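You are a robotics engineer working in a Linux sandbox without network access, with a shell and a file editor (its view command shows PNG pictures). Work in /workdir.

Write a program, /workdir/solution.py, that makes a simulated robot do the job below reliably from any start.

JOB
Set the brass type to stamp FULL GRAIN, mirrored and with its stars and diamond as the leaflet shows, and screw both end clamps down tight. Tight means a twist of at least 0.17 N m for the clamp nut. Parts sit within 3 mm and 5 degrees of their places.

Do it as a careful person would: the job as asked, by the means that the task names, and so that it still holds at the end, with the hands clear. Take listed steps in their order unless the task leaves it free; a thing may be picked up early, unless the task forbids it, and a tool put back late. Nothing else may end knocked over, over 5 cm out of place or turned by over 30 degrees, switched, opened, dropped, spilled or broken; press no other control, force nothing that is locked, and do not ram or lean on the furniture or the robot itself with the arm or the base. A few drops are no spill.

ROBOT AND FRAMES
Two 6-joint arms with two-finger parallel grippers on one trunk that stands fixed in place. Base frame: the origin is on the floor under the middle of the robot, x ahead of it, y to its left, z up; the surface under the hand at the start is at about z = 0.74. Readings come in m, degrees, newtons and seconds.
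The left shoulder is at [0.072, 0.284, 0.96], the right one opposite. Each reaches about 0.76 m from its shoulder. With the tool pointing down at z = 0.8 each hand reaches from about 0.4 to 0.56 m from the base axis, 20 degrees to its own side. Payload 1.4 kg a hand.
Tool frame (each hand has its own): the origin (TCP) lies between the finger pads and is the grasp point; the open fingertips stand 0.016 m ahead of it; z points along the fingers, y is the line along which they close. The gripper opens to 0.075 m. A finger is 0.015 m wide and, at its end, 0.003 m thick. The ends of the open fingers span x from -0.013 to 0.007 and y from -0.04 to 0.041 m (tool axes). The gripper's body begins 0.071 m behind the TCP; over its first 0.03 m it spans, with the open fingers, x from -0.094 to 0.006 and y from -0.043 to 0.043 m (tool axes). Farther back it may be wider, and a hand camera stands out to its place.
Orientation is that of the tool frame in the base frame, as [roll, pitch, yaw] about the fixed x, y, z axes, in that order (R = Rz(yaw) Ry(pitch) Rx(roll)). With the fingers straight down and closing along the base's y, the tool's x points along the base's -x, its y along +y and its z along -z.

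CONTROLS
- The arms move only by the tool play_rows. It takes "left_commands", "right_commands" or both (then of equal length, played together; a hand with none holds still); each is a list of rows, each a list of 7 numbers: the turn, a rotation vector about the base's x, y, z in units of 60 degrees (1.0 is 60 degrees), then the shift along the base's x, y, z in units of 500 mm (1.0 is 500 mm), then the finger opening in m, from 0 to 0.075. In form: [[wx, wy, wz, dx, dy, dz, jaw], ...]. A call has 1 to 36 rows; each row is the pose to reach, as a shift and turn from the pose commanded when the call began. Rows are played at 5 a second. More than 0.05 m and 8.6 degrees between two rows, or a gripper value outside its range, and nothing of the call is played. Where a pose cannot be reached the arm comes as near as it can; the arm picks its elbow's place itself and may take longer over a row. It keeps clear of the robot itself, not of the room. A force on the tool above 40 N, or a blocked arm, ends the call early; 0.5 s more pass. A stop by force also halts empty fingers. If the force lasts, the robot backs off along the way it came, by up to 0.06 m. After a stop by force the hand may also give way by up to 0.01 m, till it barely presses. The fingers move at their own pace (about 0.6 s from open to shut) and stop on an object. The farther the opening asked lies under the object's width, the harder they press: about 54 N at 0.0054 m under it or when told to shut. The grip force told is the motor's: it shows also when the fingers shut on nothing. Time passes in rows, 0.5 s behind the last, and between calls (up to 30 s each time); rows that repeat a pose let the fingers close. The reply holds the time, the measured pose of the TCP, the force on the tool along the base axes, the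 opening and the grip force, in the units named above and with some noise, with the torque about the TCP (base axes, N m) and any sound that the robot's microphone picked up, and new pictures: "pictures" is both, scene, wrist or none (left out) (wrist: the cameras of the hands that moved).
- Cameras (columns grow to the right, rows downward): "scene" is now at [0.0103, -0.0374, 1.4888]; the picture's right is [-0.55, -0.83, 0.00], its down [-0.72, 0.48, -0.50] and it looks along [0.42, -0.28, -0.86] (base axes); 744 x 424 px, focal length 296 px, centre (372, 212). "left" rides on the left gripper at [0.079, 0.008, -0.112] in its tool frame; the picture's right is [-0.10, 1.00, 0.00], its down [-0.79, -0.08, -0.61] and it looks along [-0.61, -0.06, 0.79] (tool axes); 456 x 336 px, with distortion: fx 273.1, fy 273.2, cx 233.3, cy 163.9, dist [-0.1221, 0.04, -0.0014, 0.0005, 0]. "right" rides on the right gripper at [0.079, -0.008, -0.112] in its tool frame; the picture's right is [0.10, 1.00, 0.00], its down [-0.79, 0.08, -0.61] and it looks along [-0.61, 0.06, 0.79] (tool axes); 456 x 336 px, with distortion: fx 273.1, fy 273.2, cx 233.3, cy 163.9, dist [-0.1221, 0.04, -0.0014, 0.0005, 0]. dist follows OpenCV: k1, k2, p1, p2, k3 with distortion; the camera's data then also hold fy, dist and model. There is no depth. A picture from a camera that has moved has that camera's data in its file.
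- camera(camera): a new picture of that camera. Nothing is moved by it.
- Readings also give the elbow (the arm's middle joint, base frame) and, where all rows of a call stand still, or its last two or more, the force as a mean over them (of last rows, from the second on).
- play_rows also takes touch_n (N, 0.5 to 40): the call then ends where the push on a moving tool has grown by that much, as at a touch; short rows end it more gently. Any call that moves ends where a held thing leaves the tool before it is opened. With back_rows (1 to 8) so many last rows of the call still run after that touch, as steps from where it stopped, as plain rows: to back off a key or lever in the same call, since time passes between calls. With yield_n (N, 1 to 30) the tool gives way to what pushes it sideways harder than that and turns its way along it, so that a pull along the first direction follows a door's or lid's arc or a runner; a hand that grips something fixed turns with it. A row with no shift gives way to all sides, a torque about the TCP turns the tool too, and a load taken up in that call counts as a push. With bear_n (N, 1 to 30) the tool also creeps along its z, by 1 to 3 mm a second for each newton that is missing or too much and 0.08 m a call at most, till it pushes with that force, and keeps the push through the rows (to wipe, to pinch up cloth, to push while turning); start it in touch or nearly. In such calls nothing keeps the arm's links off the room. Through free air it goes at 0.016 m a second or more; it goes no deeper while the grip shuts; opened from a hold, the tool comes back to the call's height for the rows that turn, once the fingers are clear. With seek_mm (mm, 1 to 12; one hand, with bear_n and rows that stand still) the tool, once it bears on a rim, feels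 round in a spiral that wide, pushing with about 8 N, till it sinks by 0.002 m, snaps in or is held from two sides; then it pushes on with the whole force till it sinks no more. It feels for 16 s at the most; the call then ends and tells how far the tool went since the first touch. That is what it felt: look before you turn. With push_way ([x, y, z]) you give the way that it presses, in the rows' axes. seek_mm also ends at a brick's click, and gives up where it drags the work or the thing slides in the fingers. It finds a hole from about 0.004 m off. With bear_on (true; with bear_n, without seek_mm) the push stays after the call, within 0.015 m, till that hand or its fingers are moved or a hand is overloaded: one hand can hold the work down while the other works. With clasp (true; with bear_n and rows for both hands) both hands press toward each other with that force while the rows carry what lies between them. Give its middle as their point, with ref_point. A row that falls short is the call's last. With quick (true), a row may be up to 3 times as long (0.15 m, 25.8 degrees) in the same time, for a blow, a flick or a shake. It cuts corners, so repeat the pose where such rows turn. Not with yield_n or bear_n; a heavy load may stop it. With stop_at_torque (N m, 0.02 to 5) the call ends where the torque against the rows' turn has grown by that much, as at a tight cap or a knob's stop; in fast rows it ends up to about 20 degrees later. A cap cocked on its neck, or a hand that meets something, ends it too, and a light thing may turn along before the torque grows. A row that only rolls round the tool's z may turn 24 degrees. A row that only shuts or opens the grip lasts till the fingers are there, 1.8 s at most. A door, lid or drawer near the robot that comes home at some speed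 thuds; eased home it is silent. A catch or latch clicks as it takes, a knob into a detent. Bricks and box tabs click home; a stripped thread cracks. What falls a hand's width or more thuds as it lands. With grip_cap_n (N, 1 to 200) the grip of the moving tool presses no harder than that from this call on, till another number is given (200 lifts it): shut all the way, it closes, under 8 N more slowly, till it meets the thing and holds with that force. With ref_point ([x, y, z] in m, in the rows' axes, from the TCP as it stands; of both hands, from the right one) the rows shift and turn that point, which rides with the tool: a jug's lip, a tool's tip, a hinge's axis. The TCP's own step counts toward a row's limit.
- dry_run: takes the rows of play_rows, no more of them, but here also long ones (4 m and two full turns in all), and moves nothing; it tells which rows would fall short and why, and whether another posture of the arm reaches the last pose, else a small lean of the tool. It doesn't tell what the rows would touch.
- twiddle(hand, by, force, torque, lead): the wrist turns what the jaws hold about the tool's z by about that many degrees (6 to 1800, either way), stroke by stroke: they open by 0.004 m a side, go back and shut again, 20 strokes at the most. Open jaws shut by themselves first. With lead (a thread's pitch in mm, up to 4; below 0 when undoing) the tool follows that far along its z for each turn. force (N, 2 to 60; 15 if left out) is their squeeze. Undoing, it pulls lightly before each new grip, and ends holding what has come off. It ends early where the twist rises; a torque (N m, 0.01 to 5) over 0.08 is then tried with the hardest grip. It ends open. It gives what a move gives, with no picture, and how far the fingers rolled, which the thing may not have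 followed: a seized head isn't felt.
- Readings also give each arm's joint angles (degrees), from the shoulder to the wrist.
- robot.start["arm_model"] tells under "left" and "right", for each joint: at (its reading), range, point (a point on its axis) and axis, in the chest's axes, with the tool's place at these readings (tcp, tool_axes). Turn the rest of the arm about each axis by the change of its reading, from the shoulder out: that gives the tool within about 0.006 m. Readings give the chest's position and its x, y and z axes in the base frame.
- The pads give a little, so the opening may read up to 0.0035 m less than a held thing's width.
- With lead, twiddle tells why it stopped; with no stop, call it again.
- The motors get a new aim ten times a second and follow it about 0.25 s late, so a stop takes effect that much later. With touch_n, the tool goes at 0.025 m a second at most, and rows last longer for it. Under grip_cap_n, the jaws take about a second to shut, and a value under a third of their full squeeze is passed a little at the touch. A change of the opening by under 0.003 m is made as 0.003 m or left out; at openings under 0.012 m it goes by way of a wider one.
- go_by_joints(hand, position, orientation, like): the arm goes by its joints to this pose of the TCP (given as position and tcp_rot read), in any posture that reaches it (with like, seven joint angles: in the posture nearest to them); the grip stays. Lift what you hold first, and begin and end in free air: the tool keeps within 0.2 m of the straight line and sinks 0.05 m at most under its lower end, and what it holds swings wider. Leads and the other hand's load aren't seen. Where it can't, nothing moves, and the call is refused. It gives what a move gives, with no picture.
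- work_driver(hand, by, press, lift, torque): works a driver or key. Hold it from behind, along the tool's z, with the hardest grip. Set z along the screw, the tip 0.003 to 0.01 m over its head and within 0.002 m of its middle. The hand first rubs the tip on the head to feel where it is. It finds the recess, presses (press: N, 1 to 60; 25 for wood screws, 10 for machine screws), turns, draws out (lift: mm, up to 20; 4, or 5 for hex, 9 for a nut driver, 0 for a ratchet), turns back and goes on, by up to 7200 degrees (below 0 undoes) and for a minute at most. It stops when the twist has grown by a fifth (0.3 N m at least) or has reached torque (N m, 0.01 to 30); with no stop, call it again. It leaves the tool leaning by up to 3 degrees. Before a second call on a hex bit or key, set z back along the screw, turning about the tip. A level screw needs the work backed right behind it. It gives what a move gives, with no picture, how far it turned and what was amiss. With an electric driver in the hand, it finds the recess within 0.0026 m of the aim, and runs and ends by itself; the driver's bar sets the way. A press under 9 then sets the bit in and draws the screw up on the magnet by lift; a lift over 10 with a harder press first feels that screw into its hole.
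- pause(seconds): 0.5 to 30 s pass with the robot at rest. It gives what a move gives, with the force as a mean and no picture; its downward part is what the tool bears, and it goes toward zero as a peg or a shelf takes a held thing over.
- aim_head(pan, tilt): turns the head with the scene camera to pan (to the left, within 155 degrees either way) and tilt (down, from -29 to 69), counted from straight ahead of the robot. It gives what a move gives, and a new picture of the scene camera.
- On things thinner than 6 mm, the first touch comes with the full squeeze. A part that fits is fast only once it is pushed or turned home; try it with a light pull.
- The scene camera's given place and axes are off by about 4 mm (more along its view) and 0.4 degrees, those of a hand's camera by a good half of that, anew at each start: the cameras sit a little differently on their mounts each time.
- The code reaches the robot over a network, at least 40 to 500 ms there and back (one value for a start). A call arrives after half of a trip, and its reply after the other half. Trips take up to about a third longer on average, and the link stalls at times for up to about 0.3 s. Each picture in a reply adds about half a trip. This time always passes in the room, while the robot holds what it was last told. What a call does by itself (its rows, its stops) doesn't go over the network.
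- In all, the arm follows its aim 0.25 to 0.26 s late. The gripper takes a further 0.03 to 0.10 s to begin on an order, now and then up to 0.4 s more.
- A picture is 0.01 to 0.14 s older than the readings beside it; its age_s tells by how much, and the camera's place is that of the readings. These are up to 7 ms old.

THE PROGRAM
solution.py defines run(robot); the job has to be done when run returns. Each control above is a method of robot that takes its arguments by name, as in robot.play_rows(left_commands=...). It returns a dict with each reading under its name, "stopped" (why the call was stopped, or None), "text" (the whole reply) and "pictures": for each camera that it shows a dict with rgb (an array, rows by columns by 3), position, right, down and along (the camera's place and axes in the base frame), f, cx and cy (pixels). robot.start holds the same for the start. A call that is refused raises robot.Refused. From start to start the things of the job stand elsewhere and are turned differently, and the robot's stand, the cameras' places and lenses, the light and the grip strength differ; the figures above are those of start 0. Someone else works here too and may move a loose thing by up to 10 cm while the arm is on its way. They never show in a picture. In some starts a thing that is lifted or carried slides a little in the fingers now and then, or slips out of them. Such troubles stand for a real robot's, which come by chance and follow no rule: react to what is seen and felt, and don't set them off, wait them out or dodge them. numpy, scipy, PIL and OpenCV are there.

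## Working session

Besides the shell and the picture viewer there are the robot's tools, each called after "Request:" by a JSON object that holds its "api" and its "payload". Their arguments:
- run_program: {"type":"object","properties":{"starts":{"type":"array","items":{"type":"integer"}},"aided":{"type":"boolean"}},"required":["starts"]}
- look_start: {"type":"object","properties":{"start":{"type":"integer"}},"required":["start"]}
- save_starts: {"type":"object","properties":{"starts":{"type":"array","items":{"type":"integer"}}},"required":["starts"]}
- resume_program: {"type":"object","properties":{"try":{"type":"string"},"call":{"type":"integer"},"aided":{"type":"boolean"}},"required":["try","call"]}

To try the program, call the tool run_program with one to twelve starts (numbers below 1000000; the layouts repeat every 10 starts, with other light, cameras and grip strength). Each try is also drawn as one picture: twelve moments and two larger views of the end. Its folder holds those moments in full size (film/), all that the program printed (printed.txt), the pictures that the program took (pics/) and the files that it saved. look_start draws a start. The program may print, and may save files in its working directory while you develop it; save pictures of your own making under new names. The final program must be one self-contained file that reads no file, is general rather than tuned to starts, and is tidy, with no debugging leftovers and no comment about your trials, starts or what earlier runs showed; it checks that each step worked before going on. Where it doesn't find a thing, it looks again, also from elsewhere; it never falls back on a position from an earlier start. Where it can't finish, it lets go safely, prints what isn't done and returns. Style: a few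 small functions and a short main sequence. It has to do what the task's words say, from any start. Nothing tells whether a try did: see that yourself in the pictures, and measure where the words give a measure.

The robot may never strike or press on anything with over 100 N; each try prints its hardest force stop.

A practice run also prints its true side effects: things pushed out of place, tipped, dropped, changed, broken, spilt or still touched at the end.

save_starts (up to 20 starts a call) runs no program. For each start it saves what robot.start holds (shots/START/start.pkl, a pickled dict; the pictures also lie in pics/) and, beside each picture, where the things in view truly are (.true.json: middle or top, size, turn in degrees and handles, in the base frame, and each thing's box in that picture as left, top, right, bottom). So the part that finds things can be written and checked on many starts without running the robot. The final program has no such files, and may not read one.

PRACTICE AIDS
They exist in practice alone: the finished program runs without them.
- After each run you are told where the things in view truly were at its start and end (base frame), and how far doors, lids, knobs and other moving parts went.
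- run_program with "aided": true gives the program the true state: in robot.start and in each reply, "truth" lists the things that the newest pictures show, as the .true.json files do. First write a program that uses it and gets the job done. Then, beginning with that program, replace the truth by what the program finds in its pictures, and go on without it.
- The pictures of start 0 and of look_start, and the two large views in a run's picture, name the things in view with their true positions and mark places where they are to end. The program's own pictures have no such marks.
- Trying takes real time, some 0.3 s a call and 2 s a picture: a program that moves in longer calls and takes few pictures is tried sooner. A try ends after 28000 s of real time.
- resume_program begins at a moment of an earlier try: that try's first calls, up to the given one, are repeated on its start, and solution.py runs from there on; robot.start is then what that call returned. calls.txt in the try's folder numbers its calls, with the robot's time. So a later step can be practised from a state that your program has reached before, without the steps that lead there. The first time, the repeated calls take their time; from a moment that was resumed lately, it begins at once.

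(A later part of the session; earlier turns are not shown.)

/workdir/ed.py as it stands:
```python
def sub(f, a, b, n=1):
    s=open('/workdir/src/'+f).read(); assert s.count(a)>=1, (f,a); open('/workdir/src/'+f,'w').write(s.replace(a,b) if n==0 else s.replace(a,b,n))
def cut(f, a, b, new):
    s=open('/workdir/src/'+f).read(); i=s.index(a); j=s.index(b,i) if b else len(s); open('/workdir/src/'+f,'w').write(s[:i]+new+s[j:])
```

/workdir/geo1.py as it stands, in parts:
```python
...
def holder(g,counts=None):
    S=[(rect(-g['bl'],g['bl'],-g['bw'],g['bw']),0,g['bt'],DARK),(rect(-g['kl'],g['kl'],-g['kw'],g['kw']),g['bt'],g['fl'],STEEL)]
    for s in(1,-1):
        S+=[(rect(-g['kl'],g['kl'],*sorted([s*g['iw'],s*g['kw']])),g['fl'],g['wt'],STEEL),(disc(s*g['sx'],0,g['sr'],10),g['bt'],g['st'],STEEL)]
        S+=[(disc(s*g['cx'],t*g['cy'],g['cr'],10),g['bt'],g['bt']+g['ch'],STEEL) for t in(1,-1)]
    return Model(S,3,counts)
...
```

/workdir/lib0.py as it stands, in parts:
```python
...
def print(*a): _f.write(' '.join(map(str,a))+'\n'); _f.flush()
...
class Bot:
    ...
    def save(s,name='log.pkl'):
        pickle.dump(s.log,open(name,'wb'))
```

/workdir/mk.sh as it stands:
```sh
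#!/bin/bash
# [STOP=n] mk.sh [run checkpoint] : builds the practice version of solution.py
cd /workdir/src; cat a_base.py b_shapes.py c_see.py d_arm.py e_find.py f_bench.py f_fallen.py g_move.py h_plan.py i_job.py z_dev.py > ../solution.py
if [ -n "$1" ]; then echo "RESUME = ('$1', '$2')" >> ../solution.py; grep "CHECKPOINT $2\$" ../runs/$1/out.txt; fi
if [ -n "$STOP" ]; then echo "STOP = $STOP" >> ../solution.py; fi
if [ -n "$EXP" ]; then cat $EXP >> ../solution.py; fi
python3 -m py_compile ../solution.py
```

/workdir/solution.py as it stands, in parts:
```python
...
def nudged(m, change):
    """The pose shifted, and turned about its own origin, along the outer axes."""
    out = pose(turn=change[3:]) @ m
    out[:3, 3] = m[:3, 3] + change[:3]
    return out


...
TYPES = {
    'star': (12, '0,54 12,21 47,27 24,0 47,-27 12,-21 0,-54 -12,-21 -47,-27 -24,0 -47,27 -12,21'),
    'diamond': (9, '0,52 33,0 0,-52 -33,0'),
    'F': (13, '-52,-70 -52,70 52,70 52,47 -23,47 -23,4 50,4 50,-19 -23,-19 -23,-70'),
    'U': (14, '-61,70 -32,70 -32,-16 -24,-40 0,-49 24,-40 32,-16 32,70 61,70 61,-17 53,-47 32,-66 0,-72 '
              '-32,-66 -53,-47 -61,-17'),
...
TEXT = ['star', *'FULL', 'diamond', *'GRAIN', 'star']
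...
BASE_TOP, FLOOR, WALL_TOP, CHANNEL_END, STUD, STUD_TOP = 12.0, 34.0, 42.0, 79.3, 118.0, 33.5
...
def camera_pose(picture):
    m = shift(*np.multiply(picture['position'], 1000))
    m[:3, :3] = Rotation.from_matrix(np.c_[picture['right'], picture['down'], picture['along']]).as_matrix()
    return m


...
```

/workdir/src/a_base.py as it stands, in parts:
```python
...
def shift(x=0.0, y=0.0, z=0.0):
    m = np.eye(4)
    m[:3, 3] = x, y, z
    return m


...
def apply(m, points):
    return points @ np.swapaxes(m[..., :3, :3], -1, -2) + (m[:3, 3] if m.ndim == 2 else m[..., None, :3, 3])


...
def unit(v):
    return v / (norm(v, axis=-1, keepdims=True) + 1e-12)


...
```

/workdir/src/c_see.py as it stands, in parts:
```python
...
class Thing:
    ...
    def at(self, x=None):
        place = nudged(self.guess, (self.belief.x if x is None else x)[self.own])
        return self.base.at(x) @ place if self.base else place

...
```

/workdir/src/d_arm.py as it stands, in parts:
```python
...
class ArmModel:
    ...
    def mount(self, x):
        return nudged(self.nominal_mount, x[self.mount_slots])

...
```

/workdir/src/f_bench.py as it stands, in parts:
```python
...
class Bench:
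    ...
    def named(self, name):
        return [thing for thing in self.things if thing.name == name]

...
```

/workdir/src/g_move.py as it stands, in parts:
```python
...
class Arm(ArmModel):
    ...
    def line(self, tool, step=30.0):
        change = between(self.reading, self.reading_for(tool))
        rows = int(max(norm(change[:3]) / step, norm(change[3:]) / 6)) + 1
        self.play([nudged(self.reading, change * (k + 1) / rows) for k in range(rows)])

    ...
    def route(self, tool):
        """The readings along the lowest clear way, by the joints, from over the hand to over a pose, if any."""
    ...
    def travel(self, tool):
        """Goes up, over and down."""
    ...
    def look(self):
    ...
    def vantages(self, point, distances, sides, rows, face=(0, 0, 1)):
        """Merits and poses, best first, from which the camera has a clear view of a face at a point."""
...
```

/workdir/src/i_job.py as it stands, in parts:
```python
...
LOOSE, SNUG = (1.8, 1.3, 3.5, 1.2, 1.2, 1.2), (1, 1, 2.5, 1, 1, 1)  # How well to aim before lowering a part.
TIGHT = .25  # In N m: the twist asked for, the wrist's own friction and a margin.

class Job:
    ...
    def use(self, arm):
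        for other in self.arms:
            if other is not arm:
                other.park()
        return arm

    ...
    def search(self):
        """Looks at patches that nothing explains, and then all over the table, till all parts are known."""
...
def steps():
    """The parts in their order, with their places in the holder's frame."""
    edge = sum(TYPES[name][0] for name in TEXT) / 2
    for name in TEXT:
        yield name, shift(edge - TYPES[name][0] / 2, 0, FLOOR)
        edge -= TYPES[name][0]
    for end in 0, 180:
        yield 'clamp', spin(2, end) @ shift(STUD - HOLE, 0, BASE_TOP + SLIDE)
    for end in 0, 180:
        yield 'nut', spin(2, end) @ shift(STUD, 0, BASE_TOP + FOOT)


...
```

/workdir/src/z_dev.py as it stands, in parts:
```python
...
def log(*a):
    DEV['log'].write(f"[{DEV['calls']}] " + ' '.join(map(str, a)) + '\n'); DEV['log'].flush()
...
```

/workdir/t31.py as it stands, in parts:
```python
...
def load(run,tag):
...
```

View /workdir/runs/069_start7909/film.png

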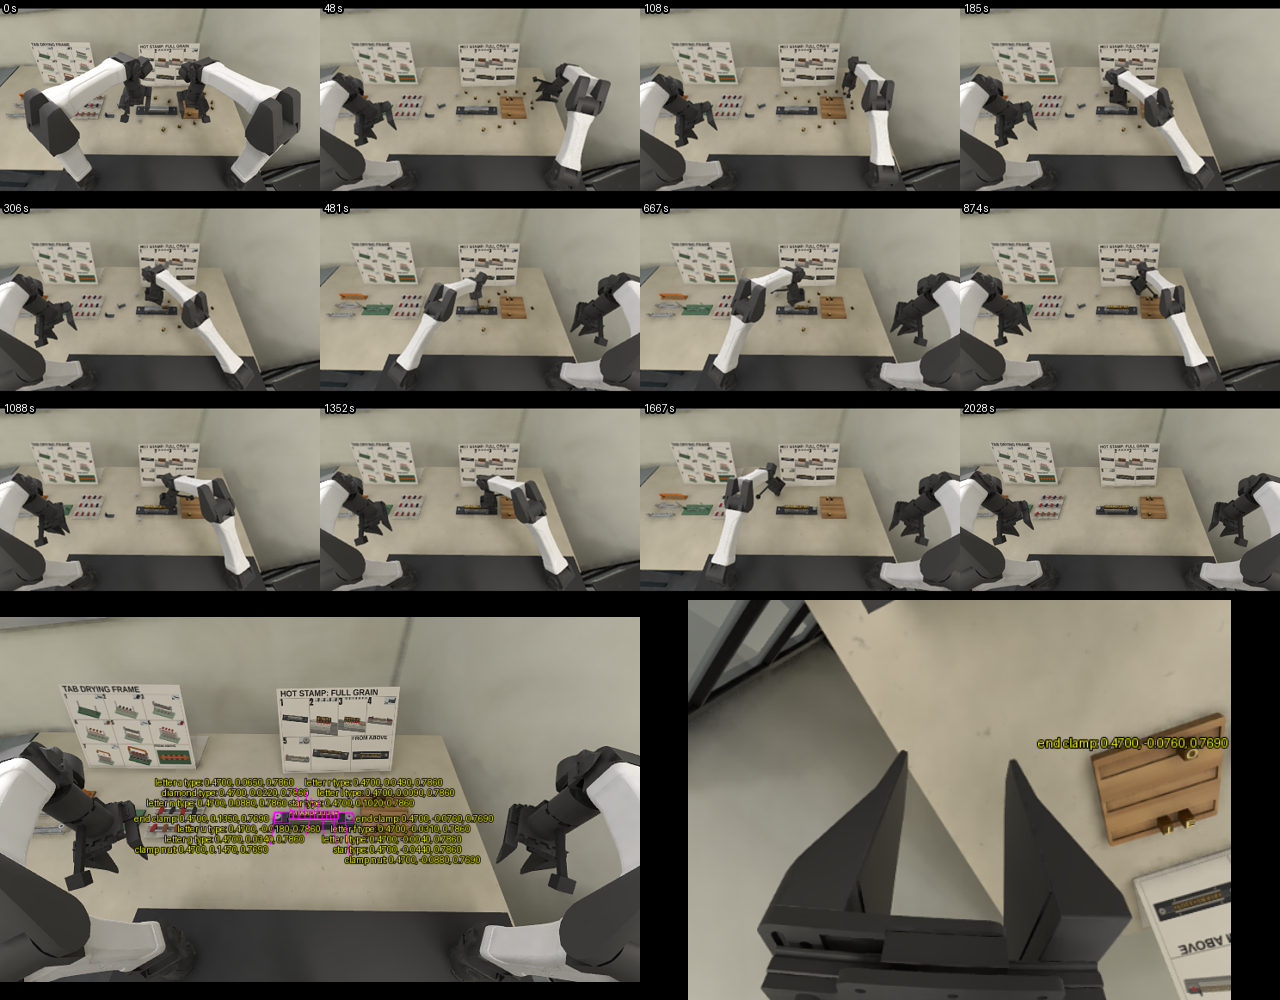

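```bash
cd /workdir; cat > src/x_marks.py <<'P'
def experiment(job):
    arm = job.use(job.arms[0]); H = job.bench.holder.at()
    point = (H @ shift(z=45))[:3, 3]
    best = None
    for merit, tool in arm.vantages(point, [170], [0], [-.35]):
        cam = tool @ arm.nominal_mount
        sight = unit(cam[:3, 3] - point)
        score = 3 * abs(cam[:3, 0] @ H[:3, 0]) + sight[2]
        if best is None or score > best[0]: best = score, tool
    arm.travel(best[1]); arm.look(); arm.look()
    cam = inv(H) @ arm.tool @ arm.mount(arm.belief.x)
    log('CAM', cam.tolist())
P
EXP=x_marks.py ./mk.sh 069_start7909 0
```

```text
[16] CHECKPOINT 0
```

Request:
{"api": "resume_program", "payload": {"try": "069_start7909", "call": 16}}

```text
start 7909: the program ran to its end; ended at 48 s after 3 calls; force stops 0; side effects: none; picture: runs/070_start7909/film.png
truly, at the start (base frame, m): star type middle [0.613, -0.129, 0.752], turned 134.0 degrees; letter f type middle [0.381, -0.212, 0.752], turned -94.0 degrees; letter u type middle [0.635, -0.264, 0.752], turned 141.0 degrees; letter l type middle [0.354, -0.114, 0.752], turned -10.0 degrees; letter l type middle [0.538, -0.357, 0.752], turned -114.0 degrees; diamond type middle [0.621, 0.113, 0.752], turned 149.0 degrees; letter g type middle [0.572, 0.042, 0.752], turned -166.0 degrees; letter r type middle [0.636, -0.18, 0.752], turned -79.0 degrees; letter a type middle [0.333, -0.014, 0.752], turned -124.0 degrees; letter i type middle [0.49, -0.348, 0.752], turned 121.0 degrees; letter n type middle [0.546, -0.057, 0.752], turned 66.0 degrees; star type middle [0.616, -0.318, 0.752], turned -19.0 degrees; end clamp middle [0.427, 0.336, 0.757], turned -90.0 degrees; end clamp middle [0.505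, 0.272, 0.757], turned -61.0 degrees; clamp nut middle [0.596, 0.179, 0.751], turned -20.0 degrees; clamp nut middle [0.398, 0.14, 0.751], turned -130.0 degrees
truly, at the end (base frame, m): letter f type middle [0.381, -0.212, 0.752], turned -94.0 degrees; letter u type middle [0.635, -0.264, 0.752], turned 141.0 degrees; letter l type middle [0.354, -0.114, 0.752], turned -10.0 degrees; letter l type middle [0.538, -0.357, 0.752], turned -114.0 degrees; diamond type middle [0.621, 0.113, 0.752], turned 149.0 degrees; letter g type middle [0.572, 0.042, 0.752], turned -166.0 degrees; letter r type middle [0.636, -0.18, 0.752], turned -79.0 degrees; letter a type middle [0.333, -0.014, 0.752], turned -124.0 degrees; letter i type middle [0.49, -0.348, 0.752], turned 121.0 degrees; star type middle [0.616, -0.318, 0.752], turned -19.0 degrees; end clamp middle [0.427, 0.336, 0.757], turned -90.0 degrees; end clamp middle [0.505, 0.272, 0.757], turned -61.0 degrees; clamp nut middle [0.596, 0.179, 0.751], turned -20.0 degrees; clamp nut middle [0.398, 0.14, 0.751], turned -130.0 degrees; letter o type middle [0.438, -0.184, 0.761], turned -90.0 degrees; letter e type middle [0.562, -0.184, 0.761], turned -90.0 degrees
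                                      ^^^^^^^^^^^^^^^^^^^^^^^^^^^^^^^^^
KeyError: 'experiment over'
```

```bash
cd /workdir; grep CAM runs/070_start7909/out.txt; python3 -c "
from PIL import Image
im=Image.open('runs/070_start7909/film.png').crop((680,600,1240,1000)); im.resize((1680,1200),Image.NEAREST).save('v/a.png')"
```

```text
[19] CAM [[0.9849125626379005, -0.16378012969116132, -0.05588660909726183, 4.445615800210318], [-0.17148386364351337, -0.8803009127949989, -0.44233876999668953, 20.506423789163627], [0.023249268116149777, 0.44524866316546946, -0.8951050773408814, 210.80418828329607], [0.0, 0.0, 0.0, 1.0]]
```

View /workdir/v/a.png

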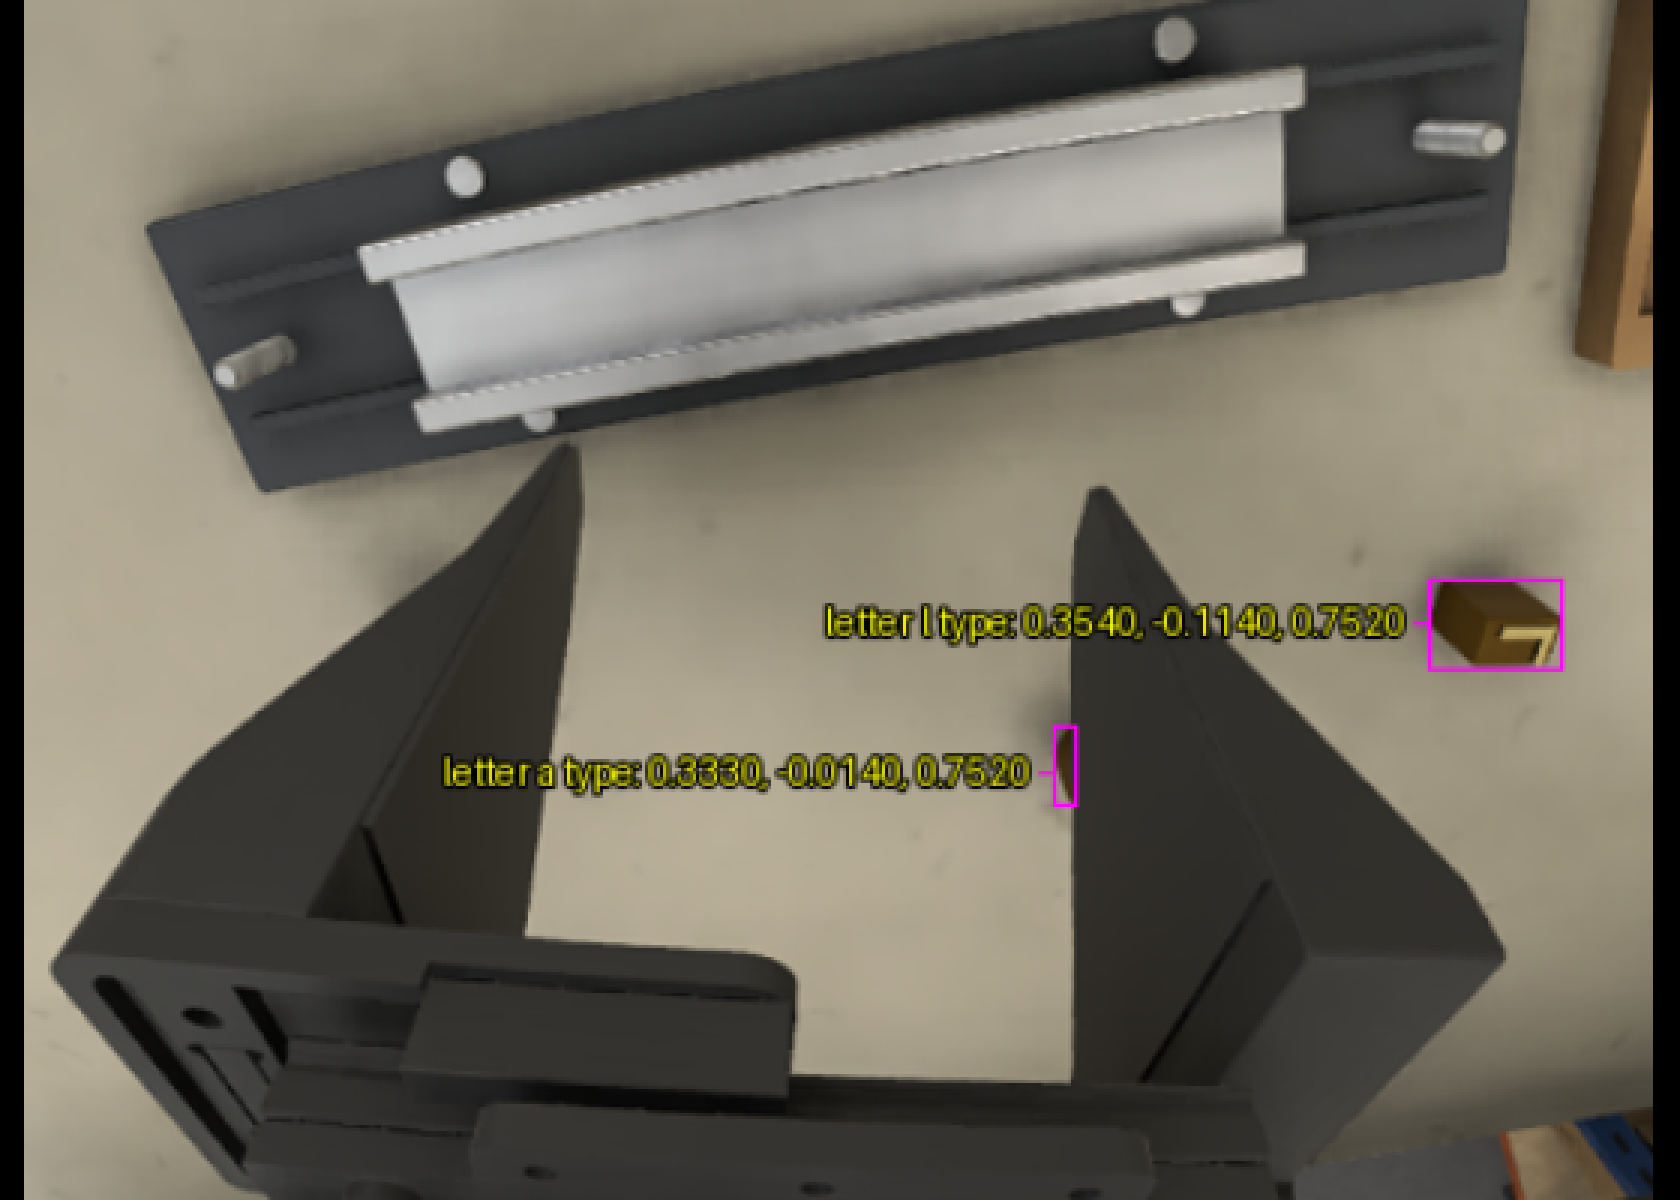

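```bash
cd /workdir; cat > src/x_marks.py <<'P'
def experiment(job):
    L = job.bench.named('leaflet')[0].at()
    point = apply(L, np.array([128, 63, 0.]))
    n = 0
    for arm in job.arms:
        for d in 130, 150, 170, 190, 210:
            c = [(unit((t @ arm.nominal_mount)[:3, 3] - point) @ L[:3, 2] + abs((t @ arm.nominal_mount)[:3, 0] @ L[:3, 0]), t) for m, t in arm.vantages(point, [d], [0], [-.45, -.35, -.25], L[:3, 2])]
            log(arm.side, d, len(c))
            c = [x for x in sorted(c, key=lambda x: -x[0])[:3] if arm.route(x[1]) is not None]
            if c:
                log(c[0][0]); job.use(arm).travel(c[0][1]); arm.look()
P
EXP=x_marks.py ./mk.sh 069_start7909 0
```

```text
[16] CHECKPOINT 0
```

Request:
{"api": "resume_program", "payload": {"try": "069_start7909", "call": 16}}

```text
start 7909: the program ran to its end; ended at 41 s after 0 calls; force stops 0; side effects: none; picture: runs/071_start7909/film.png
truly, at the start (base frame, m): star type middle [0.613, -0.129, 0.752], turned 134.0 degrees; letter f type middle [0.381, -0.212, 0.752], turned -94.0 degrees; letter u type middle [0.635, -0.264, 0.752], turned 141.0 degrees; letter l type middle [0.354, -0.114, 0.752], turned -10.0 degrees; letter l type middle [0.538, -0.357, 0.752], turned -114.0 degrees; diamond type middle [0.621, 0.113, 0.752], turned 149.0 degrees; letter g type middle [0.572, 0.042, 0.752], turned -166.0 degrees; letter r type middle [0.636, -0.18, 0.752], turned -79.0 degrees; letter a type middle [0.333, -0.014, 0.752], turned -124.0 degrees; letter i type middle [0.49, -0.348, 0.752], turned 121.0 degrees; letter n type middle [0.546, -0.057, 0.752], turned 66.0 degrees; star type middle [0.616, -0.318, 0.752], turned -19.0 degrees; end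 clamp middle [0.427, 0.336, 0.757], turned -90.0 degrees; end clamp middle [0.505, 0.272, 0.757], turned -61.0 degrees; clamp nut middle [0.596, 0.179, 0.751], turned -20.0 degrees; clamp nut middle [0.398, 0.14, 0.751], turned -130.0 degrees
truly, at the end (base frame, m): star type middle [0.613, -0.129, 0.752], turned 134.0 degrees; letter f type middle [0.381, -0.212, 0.752], turned -94.0 degrees; letter l type middle [0.354, -0.114, 0.752], turned -10.0 degrees; diamond type middle [0.621, 0.113, 0.752], turned 149.0 degrees; letter g type middle [0.572, 0.042, 0.752], turned -166.0 degrees; letter r type middle [0.636, -0.18, 0.752], turned -79.0 degrees; letter a type middle [0.333, -0.014, 0.752], turned -124.0 degrees; letter n type middle [0.546, -0.057, 0.752], turned 66.0 degrees; end clamp middle [0.427, 0.336, 0.757], turned -90.0 degrees; end clamp middle [0.505, 0.272, 0.757], turned -61.0 degrees; clamp nut middle [0.596, 0.179, 0.751], turned -20.0 degrees; clamp nut middle [0.398, 0.14, 0.751], turned -130.0 degrees; letter o type middle [0.438, -0.184, 0.761], turned -90.0 degrees; letter e type middle [0.562, -0.184, 0.761], turned -90.0 degrees; type board middle [0.5, -0.215, 0.746], turned -90.0 degrees; painted tab middle [0.432, 0.438, 0.757], turned -85.0 degrees
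                                      ^^^^^^^^^^^^^^^^^^^^^^^^^^^^^^^^^
KeyError: 'experiment over'
```

```bash
cd /workdir; ./mk.sh; cat > t59.py <<'P'
import sys,pickle,types,numpy as np,cv2,os,glob
sol='/workdir/solution.py'
m=types.ModuleType('S'); sys.modules['S']=m; exec(compile(open(sol).read(),sol,'exec'),m.__dict__); cv2.setNumThreads(1)
globals().update({k:v for k,v in vars(m).items() if k[0]!='_' and k!='run'})
best=[]
for d in sorted(glob.glob('runs/06[249]_start*')):
    x,cov,h,things,*_=pickle.load(open(d+'/ck0.pkl','rb'))
    t=[t for t in things if t['name']=='leaflet'][0]; L=nudged(t['guess'],x[t['own']]); P=apply(L,np.array([128,63,0.]))
    for i,(n,k,r) in enumerate(pickle.load(open(d+'/calls.pkl','rb'))):
        if n=='camera' and k['camera']!='scene':
            p=r['pictures'][k['camera']]; C=camera_pose(p); q=apply(inv(C),P)
            if q[2]>50 and abs(q[0]/q[2])<.55 and -.5<q[1]/q[2]<.05:
                s=unit(C[:3,3]-P); along=np.sqrt(1-(s@L[:3,0])**2)
                best.append((273/q[2]*along*min(1,.5+s@L[:3,2]),d,i,p['rgb'],q))
    best=sorted(best,key=lambda b:-b[0])[:9]
for b in best: print(round(b[0],2),b[1],b[2],b[4])
pickle.dump(best,open('v/best.pkl','wb'))
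cv2.imwrite('v/a.png',np.vstack([np.hstack([b[3][:250,:,::-1] for b in best[i:i+3]]) for i in (0,3,6)]))
P
python3 t59.py
```

```text
1.49 runs/064_start5676 549 [-91.83 -40.93 173.21]
1.4 runs/064_start5676 491 [-73.39 -41.85 175.13]
1.39 runs/064_start5121 489 [-102.03    5.03  195.79]
1.38 runs/062_start4121 445 [-98.59   3.07 197.28]
1.38 runs/064_start5676 439 [103.82  -9.64 195.99]
1.37 runs/064_start5676 673 [ 93.21 -51.68 199.05]
1.36 runs/064_start5676 266 [ 77.49 -47.32 200.25]
1.36 runs/064_start5121 487 [-97.91 -20.63 200.35]
1.36 runs/064_start5676 701 [-50.85  -9.55 198.83]
```

View /workdir/v/a.png

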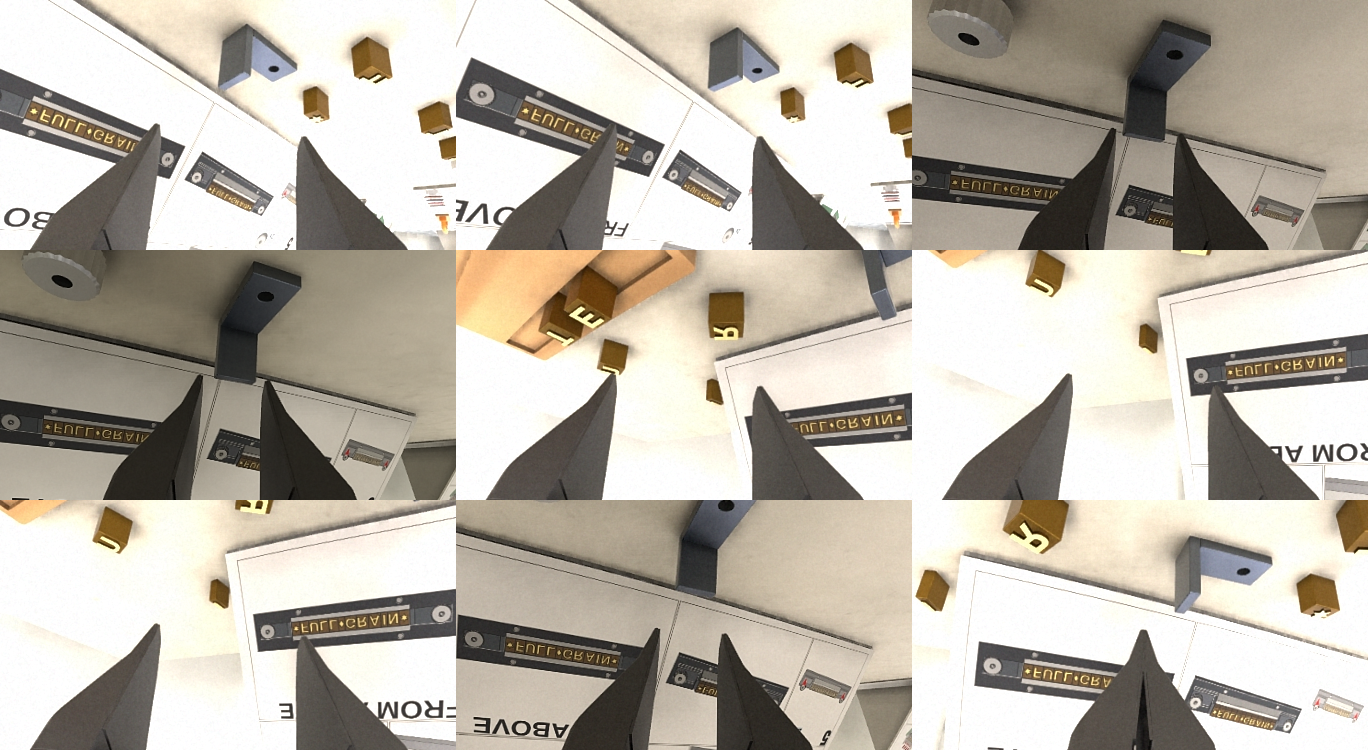

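```bash
cd /workdir; cat > t60.py <<'P'
import pickle,numpy as np,cv2
calls=pickle.load(open('runs/064_start5676/calls.pkl','rb'))
out=[]
for i in 266,673:
    p=calls[i][2]['pictures']['right']
    K=np.array([[p['f'],0,p['cx']],[0,p['fy'],p['cy']],[0,0,1]]); S=5
    K2=K*[[S],[S],[1]]; K2[0,2]-=100
    mx,my=cv2.initUndistortRectifyMap(K,np.array(p['dist']),None,K2,(2400,1200),cv2.CV_32F)
    u=cv2.remap(p['rgb'][...,::-1].copy(),mx,my,cv2.INTER_CUBIC); cv2.imwrite(f'v/u{i}.png',u); out.append(u[350:850,1100:2400])
cv2.imwrite('v/a.png',np.vstack(out))
P
python3 t60.py
```

```text
(no output)
```

View /workdir/v/a.png

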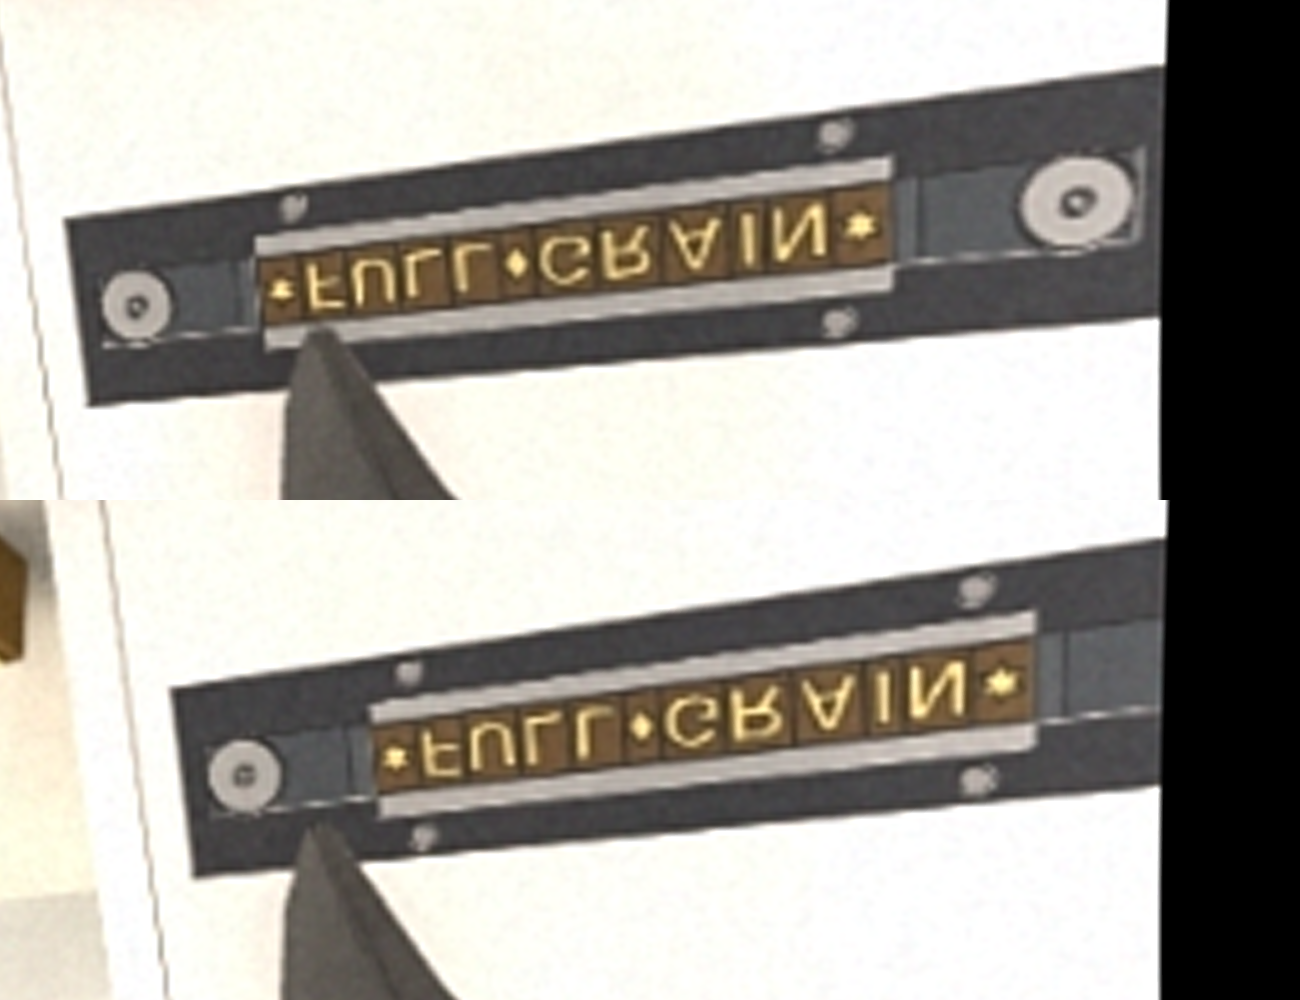

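```bash
cd /workdir; cat > t61.py <<'P'
import numpy as np,cv2
out=[]
for i,pts in (266,[(254,238),(890,156),(893,288),(266,350)]),(673,[(369,207),(1035,110),(1036,245),(381,318)]):
    u=cv2.imread(f'v/u{i}.png')[350:850,1100:2400]; S=6
    dst=(np.float32([(-79.3,-16.4),(79.3,-16.4),(79.3,16.4),(-79.3,16.4)])+(145,35))*S
    w=cv2.warpPerspective(u,cv2.getPerspectiveTransform(np.float32(pts),dst.astype(np.float32)),(290*S,70*S),flags=cv2.INTER_CUBIC)
    f=w.astype(float); b,g,r=np.moveaxis(f,-1,0)
    def cent(x,y,rx,ry,weight):
        for _ in range(4):
            X,Y=np.meshgrid(np.arange(w.shape[1])/S-145,np.arange(w.shape[0])/S-35); m=(abs(X-x)<rx)&(abs(Y-y)<ry); q=weight*m
            x,y=(X*q).sum()/q.sum(),(Y*q).sum()/q.sum()
        return round(x,2),round(y,2)
    gl=np.clip(g-130,0,None)*(r-b>30); st=np.clip(g-120,0,None)*(abs(r-b)<30)*(g<240)
    print(i,'stars',cent(-72,0,5.5,7,gl),cent(72,0,5.5,7,gl),'diamond',cent(-8,0,4.5,7,gl),'I',cent(48,0,4,9,gl))
    print(' nuts',cent(-118,0,14,14,st),cent(118,0,14,14,st) if i==266 else '','screws',[cent(x,y,5,5,st) for x in(-68,68) for y in(-24,24)])
    prof=r[int(26.2*S):int(27.3*S)].mean(0)+r[int(42.7*S):int(43.8*S)].mean(0)
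    from scipy.signal import find_peaks
    k,_=find_peaks(-prof,prominence=12); print(' dark lines',[round(v,1) for v in k/S-145 if abs(v)<90])
    wall=g[int(20*S):int(23*S)].mean(0)+g[int(47*S):int(50*S)].mean(0); d=np.gradient(wall); print(' wall ends',d[300:500].argmax()/S+50-145, d[1250:1450].argmin()/S+1250/S-145)
    for x in range(-140,141,10): cv2.line(w,((x+145)*S,0),((x+145)*S,14),(0,0,255),1)
    out.append(w)
cv2.imwrite('v/a.png',np.vstack(out))
W=[12,13,14,13,13,9,15,16,16,8,14,12]; print('contiguous',np.r_[0,np.cumsum(W)]-77.5)
P
python3 t61.py
```

```text
266 stars (np.float64(-73.14), np.float64(-0.65)) (np.float64(72.52), np.float64(-0.26)) diamond (np.float64(-8.86), np.float64(-0.62)) I (np.float64(47.41), np.float64(-0.23))
 nuts (np.float64(-117.22), np.float64(-0.66)) (np.float64(117.46), np.float64(0.21)) screws [(np.float64(-67.11), np.float64(-23.92)), (np.float64(nan), np.float64(nan)), (np.float64(67.3), np.float64(-23.72)), (np.float64(66.85), np.float64(23.76))]
 dark lines [np.float64(-86.2), np.float64(-79.2), np.float64(-67.3), np.float64(-54.3), np.float64(-40.2), np.float64(-26.2), np.float64(-19.5), np.float64(-12.8), np.float64(-4.3), np.float64(2.7), np.float64(11.5), np.float64(27.2), np.float64(43.2), np.float64(51.7), np.float64(65.8), np.float64(79.8), np.float64(85.5)]
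 wall ends -79.0 79.5
673 stars (np.float64(-73.44), np.float64(-1.04)) (np.float64(72.38), np.float64(-0.13)) diamond (np.float64(-8.26), np.float64(-0.71)) I (np.float64(47.68), np.float64(-0.41))
 nuts (np.float64(-118.74), np.float64(-1.39))  screws [(np.float64(-67.31), np.float64(-24.92)), (np.float64(-67.98), np.float64(23.33)), (np.float64(67.34), np.float64(-23.34)), (np.float64(67.01), np.float64(23.7))]
 dark lines [np.float64(-86.7), np.float64(-78.7), np.float64(-66.8), np.float64(-62.5), np.float64(-54.2), np.float64(-39.5), np.float64(-36.7), np.float64(-26.7), np.float64(-12.5), np.float64(-3.7), np.float64(3.2), np.float64(11.8), np.float64(27.5), np.float64(43.5), np.float64(48.0), np.float64(52.0), np.float64(66.2), np.float64(79.5), np.float64(85.2)]
 wall ends -79.16666666666667 79.0
contiguous [-77.5 -65.5 -52.5 -38.5 -25.5 -12.5  -3.5  11.5  27.5  43.5  51.5  65.5
  77.5]/workdir/t61.py:11: RuntimeWarning: invalid value encountered in scalar divide
  x,y=(X*q).sum()/q.sum(),(Y*q).sum()/q.sum()
```

View /workdir/v/a.png

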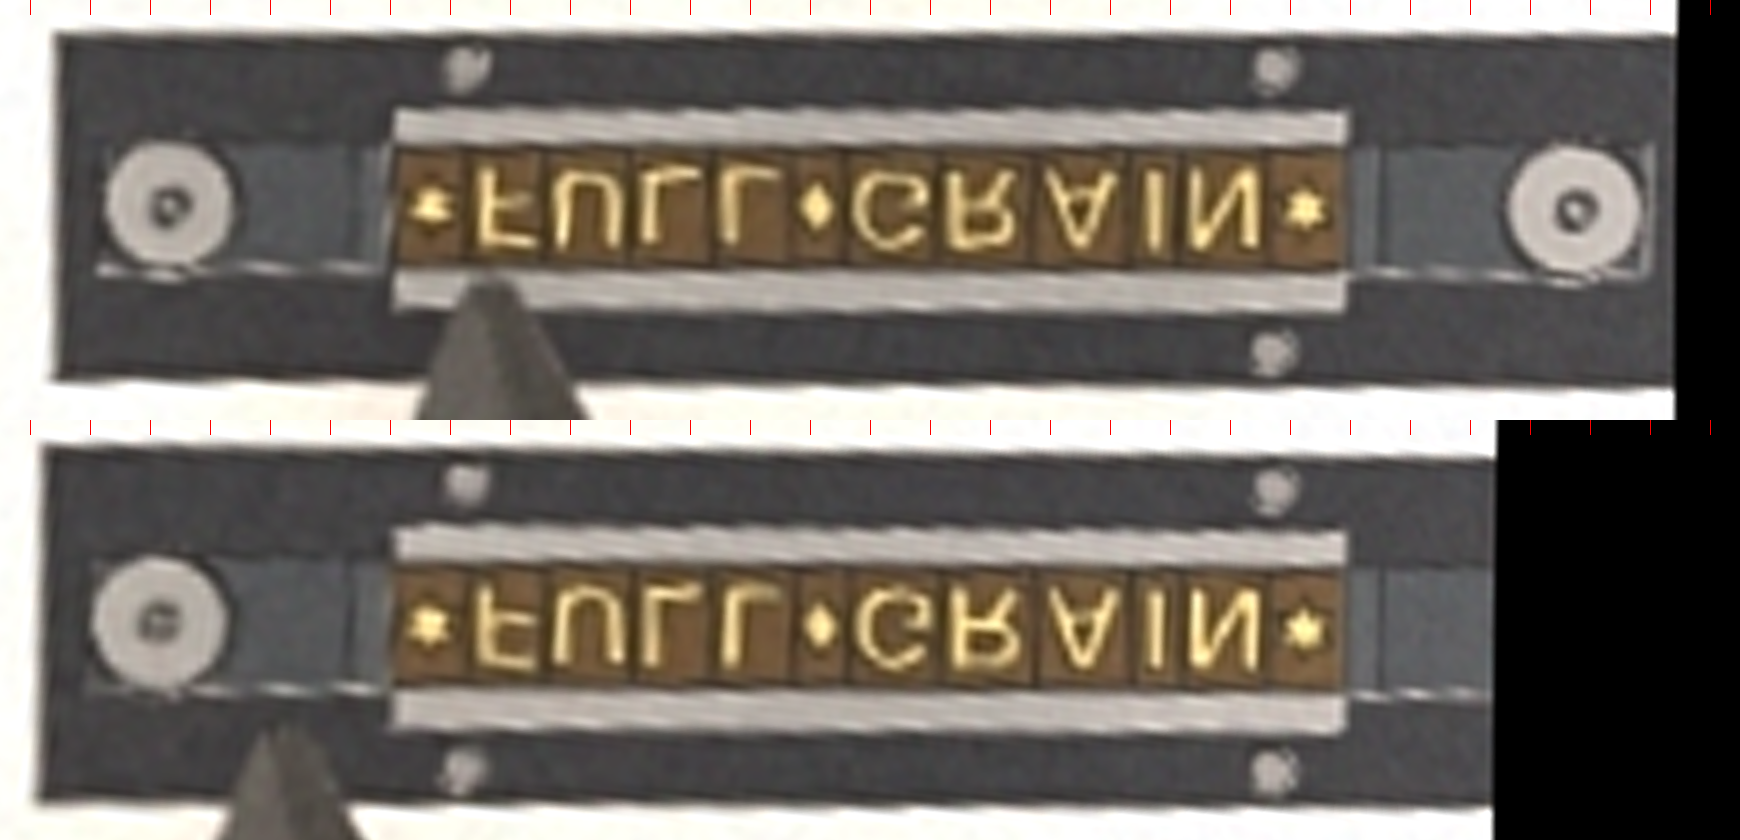

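```bash
cd /workdir; python3 - <<'P'
import re,glob,numpy as np
last,placed,nsl,steps=[],[],[],[]
for f in sorted(glob.glob('runs/06[2489]_start*/out.txt')+glob.glob('runs/059_start*/out.txt')):
    cur=[]
    for l in open(f):
        if ' slide ' in l: cur.append(float(re.search(r'slide \[ *([-\d.]+)',l).group(1)))
        elif ' placed ' in l and cur:
            last.append(cur[-1]); nsl.append(len(cur)); steps+= [(a,b) for a,b in zip(cur,cur[1:])]
            placed.append((l.split()[2]=='True',float(re.search(r'placed \w+ \[ *([-\d.]+)',l).group(1)))); cur=[]
last=np.array(last); p=np.array(placed); q=[0,1,5,25,50,75,95,99,100]
print(len(last),'last slide',np.percentile(last,q).round(2)); print('placed',np.percentile(p[p[:,0]>0,1],q).round(2),p[:,0].mean())
print('placed-last',np.percentile((p[:,1]-last)[p[:,0]>0],q).round(2), np.bincount(nsl))
s=np.array(steps)
for lo,hi in (-9,-5),(-5,-4),(-4,-3),(-3,-2),(-2,-1.2),(-1.2,-.8),(-.8,0):
    k=(s[:,0]>lo)&(s[:,0]<=hi); print(lo,hi,k.sum(),np.percentile(s[k,1],q).round(2))
P
```

```text
451 last slide [-0.3  -0.29 -0.25 -0.02  0.25  0.62  1.36  1.9   2.81]
placed [-3.31 -2.86 -1.96 -1.26 -0.83 -0.26  0.68  1.42  2.06] 1.0
placed-last [-3.47 -2.83 -2.29 -1.5  -1.08 -0.68 -0.09  0.4   0.89] [  0   0   1  79 199 117  46   8   1]
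-9 -5 314 [-6.17 -5.46 -5.17 -4.35 -3.79 -3.07 -1.93 -1.5  -0.84]
-5 -4 232 [-4.42 -4.05 -3.89 -3.5  -2.92 -1.71 -0.72  0.06  0.58]
-4 -3 281 [-3.7  -3.48 -3.2  -2.57 -1.7  -0.82  0.15  0.77  1.62]
-3 -2 230 [-2.74 -2.62 -2.37 -1.32 -0.58 -0.07  0.71  1.26  1.89]
-2 -1.2 163 [-1.83 -1.59 -1.17 -0.49 -0.06  0.36  0.97  1.57  1.92]
-1.2 -0.8 97 [-1.08 -1.06 -0.84 -0.4   0.13  0.48  1.28  1.6   1.7 ]
-0.8 0 192 [-0.72 -0.64 -0.52 -0.16  0.19  0.63  1.43  2.14  2.81]
```

```bash
cd /workdir; for r in 7676 7343; do grep -h "\] stroke \[\|TIGHT\|sweep" runs/069_start$r/out.txt | sed -E 's/stroke \[[^]]*\]//' | awk '{printf "%s | ", $0} /TIGHT/{print ""}' | sed -E 's/\[[0-9]+\] +//g; s/ True//g' | cut -c1-900; done; grep -h "\] stroke \[" runs/069_start7676/out.txt | sed -n 11,16p
```

```text
sweep right 30 0.8292074019163012 | z 24.0 0.02 54.2 | z 23.4 0.0 53.8 | z 22.7 -0.01 53.8 | z 22.1 0.02 54.1 | z 21.4 0.04 53.8 | z 20.8 0.05 53.4 | z 20.1 0.03 53.9 | z 19.5 0.02 53.8 | z 18.8 0.05 53.3 | z 18.2 0.29 54.1 | z 18.0 0.29 54.9 | TIGHT 0.29 18.0 | 
sweep left 29 0.8087783326199638 | z 24.0 0.04 53.5 | z 23.4 0.07 53.9 | z 22.8 0.07 54.1 | z 22.1 0.04 54.1 | z 21.5 0.04 53.8 | z 20.9 0.07 54.2 | z 20.3 0.02 54.7 | z 19.6 0.02 53.8 | z 19.0 0.05 53.9 | z 18.4 0.4 54.0 | z 18.0 0.41 53.2 | TIGHT 0.41 18.0 | 
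sweep right 28 0.866034486841082 | z 24.0 0.05 54.2 | z 23.4 0.07 54.3 | z 22.8 0.03 53.5 | z 22.2 0.01 54.2 | z 21.6 0.02 54.3 | z 21.0 0.09 54.3 | z 20.4 0.01 53.7 | z 19.8 0.04 53.4 | z 19.2 0.04 54.2 | z 18.6 0.15 54.0 | z 18.0 0.32 53.8 | z 18.0 0.41 54.2 | TIGHT 0.41 18.0 | 
sweep left 28 0.707488036945249 | z 24.0 0.04 54.2 | z 23.4 0.07 54.2 | z 22.8 0.0 54.0 | z 22.2 0.06 53.9 | z 21.6 0.07 53.6 | z 21.0 0.05 False 54.2 | z 20.4 -0.01 False 53.5 | z 19.8 0.03 54.2 | z 19.2 0.04 53.9 | z 18.6 0.13 False 54.0 | z 18.0 0.29 54.1 | z 18.0 0.3 54.1 | TIGHT 0.3 18.0 | 
[735] stroke [0.18 0.82 0.1  0.07 0.01 2.46] z 18.0 0.29 True 54.9
[773] stroke [ 0.27  1.09  0.23  0.13 -0.54 -0.47] z 24.0 0.04 True 53.5
[782] stroke [ 1.1   1.41 -0.32 -0.11  0.09 -0.27] z 23.4 0.07 True 53.9
[790] stroke [ 0.37 -0.43 -0.53 -0.22  0.69 -0.08] z 22.8 0.07 True 54.1
[799] stroke [ 0.32  1.13  0.26  0.08 -0.    0.12] z 22.1 0.04 True 54.1
[809] stroke [ 0.33  0.55 -0.26  0.    0.07  0.02] z 21.5 0.04 True 53.8
```

```bash
cd /workdir; python3 - <<'P'
import re,glob,numpy as np
rows=[]
for f in sorted(glob.glob('runs/06[2489]_start*/out.txt')+glob.glob('runs/05[379]_start*/out.txt')):
    cur=[]
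    for l in open(f):
        m=re.search(r'\] stroke \[.*\] z ([\d.]+) ([-\d.]+)',l)
        if m: cur.append(float(m.group(2)))
        elif 'TIGHT' in l and cur:
            rows.append((round(max(cur[-2:])-np.median(cur[:7]),2),round(np.median(cur[:7]),2),cur[-3:],len(cur),f[5:18])); cur=[]
rows.sort(); print(len(rows)); [print(r) for r in rows[:8]]; print(np.percentile([r[1] for r in rows],[0,5,50,95,100]), np.percentile([r[0] for r in rows],[0,5,50,95,100]))
P
python3 - <<'P'
import sys; sys.path.insert(0,'/workdir')
from ed import *
sub('i_job.py','''    edge = sum(TYPES[name][0] for name in TEXT) / 2
    for name in TEXT:
        yield name, shift(edge - TYPES[name][0] / 2, 0, FLOOR)
        edge -= TYPES[name][0]
''','''    widths = np.array([TYPES[name][0] + GAP for name in TEXT])
    for name, x in zip(TEXT, (widths.sum() + widths) / 2 - widths.cumsum()):
        yield name, shift(x, 0, FLOOR)
''')
sub('i_job.py','''TIGHT = .25 ''','''GAP = .2  # Between two types, as the leaflet has them.
TIGHT = .25 ''')
P
./mk.sh; python3 -c "
import solution as s; print([(n,round(g[0,3],2)) for n,g in s.steps()])"
```

```text
82
(np.float64(0.22), np.float64(0.05), [0.24, 0.27, 0.27], 12, '059_start3167')
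(np.float64(0.23), np.float64(0.04), [0.22, 0.27, 0.26], 12, '064_start5232')
(np.float64(0.23), np.float64(0.04), [0.22, 0.27, 0.27], 13, '062_start4565')
(np.float64(0.24), np.float64(0.04), [0.15, 0.28, 0.27], 11, '059_start3134')
(np.float64(0.25), np.float64(0.05), [0.13, 0.29, 0.3], 12, '069_start7343')
(np.float64(0.26), np.float64(0.03), [0.25, 0.29, 0.26], 12, '064_start5787')
(np.float64(0.26), np.float64(0.03), [0.26, 0.29, 0.26], 13, '062_start4565')
(np.float64(0.27), np.float64(0.02), [0.05, 0.29, 0.29], 11, '069_start7676')
[0.   0.02 0.04 0.05 0.06] [0.22   0.2505 0.38   0.5495 0.65  ]
[('star', np.float64(72.6)), ('F', np.float64(59.9)), ('U', np.float64(46.2)), ('L', np.float64(32.5)), ('L', np.float64(19.3)), ('diamond', np.float64(8.1)), ('G', np.float64(-4.1)), ('R', np.float64(-19.8)), ('A', np.float64(-36.0)), ('I', np.float64(-48.2)), ('N', np.float64(-59.4)), ('star', np.float64(-72.6)), ('clamp', np.float64(105.0)), ('clamp', np.float64(-105.0)), ('nut', np.float64(118.0)), ('nut', np.float64(-118.0))]
```

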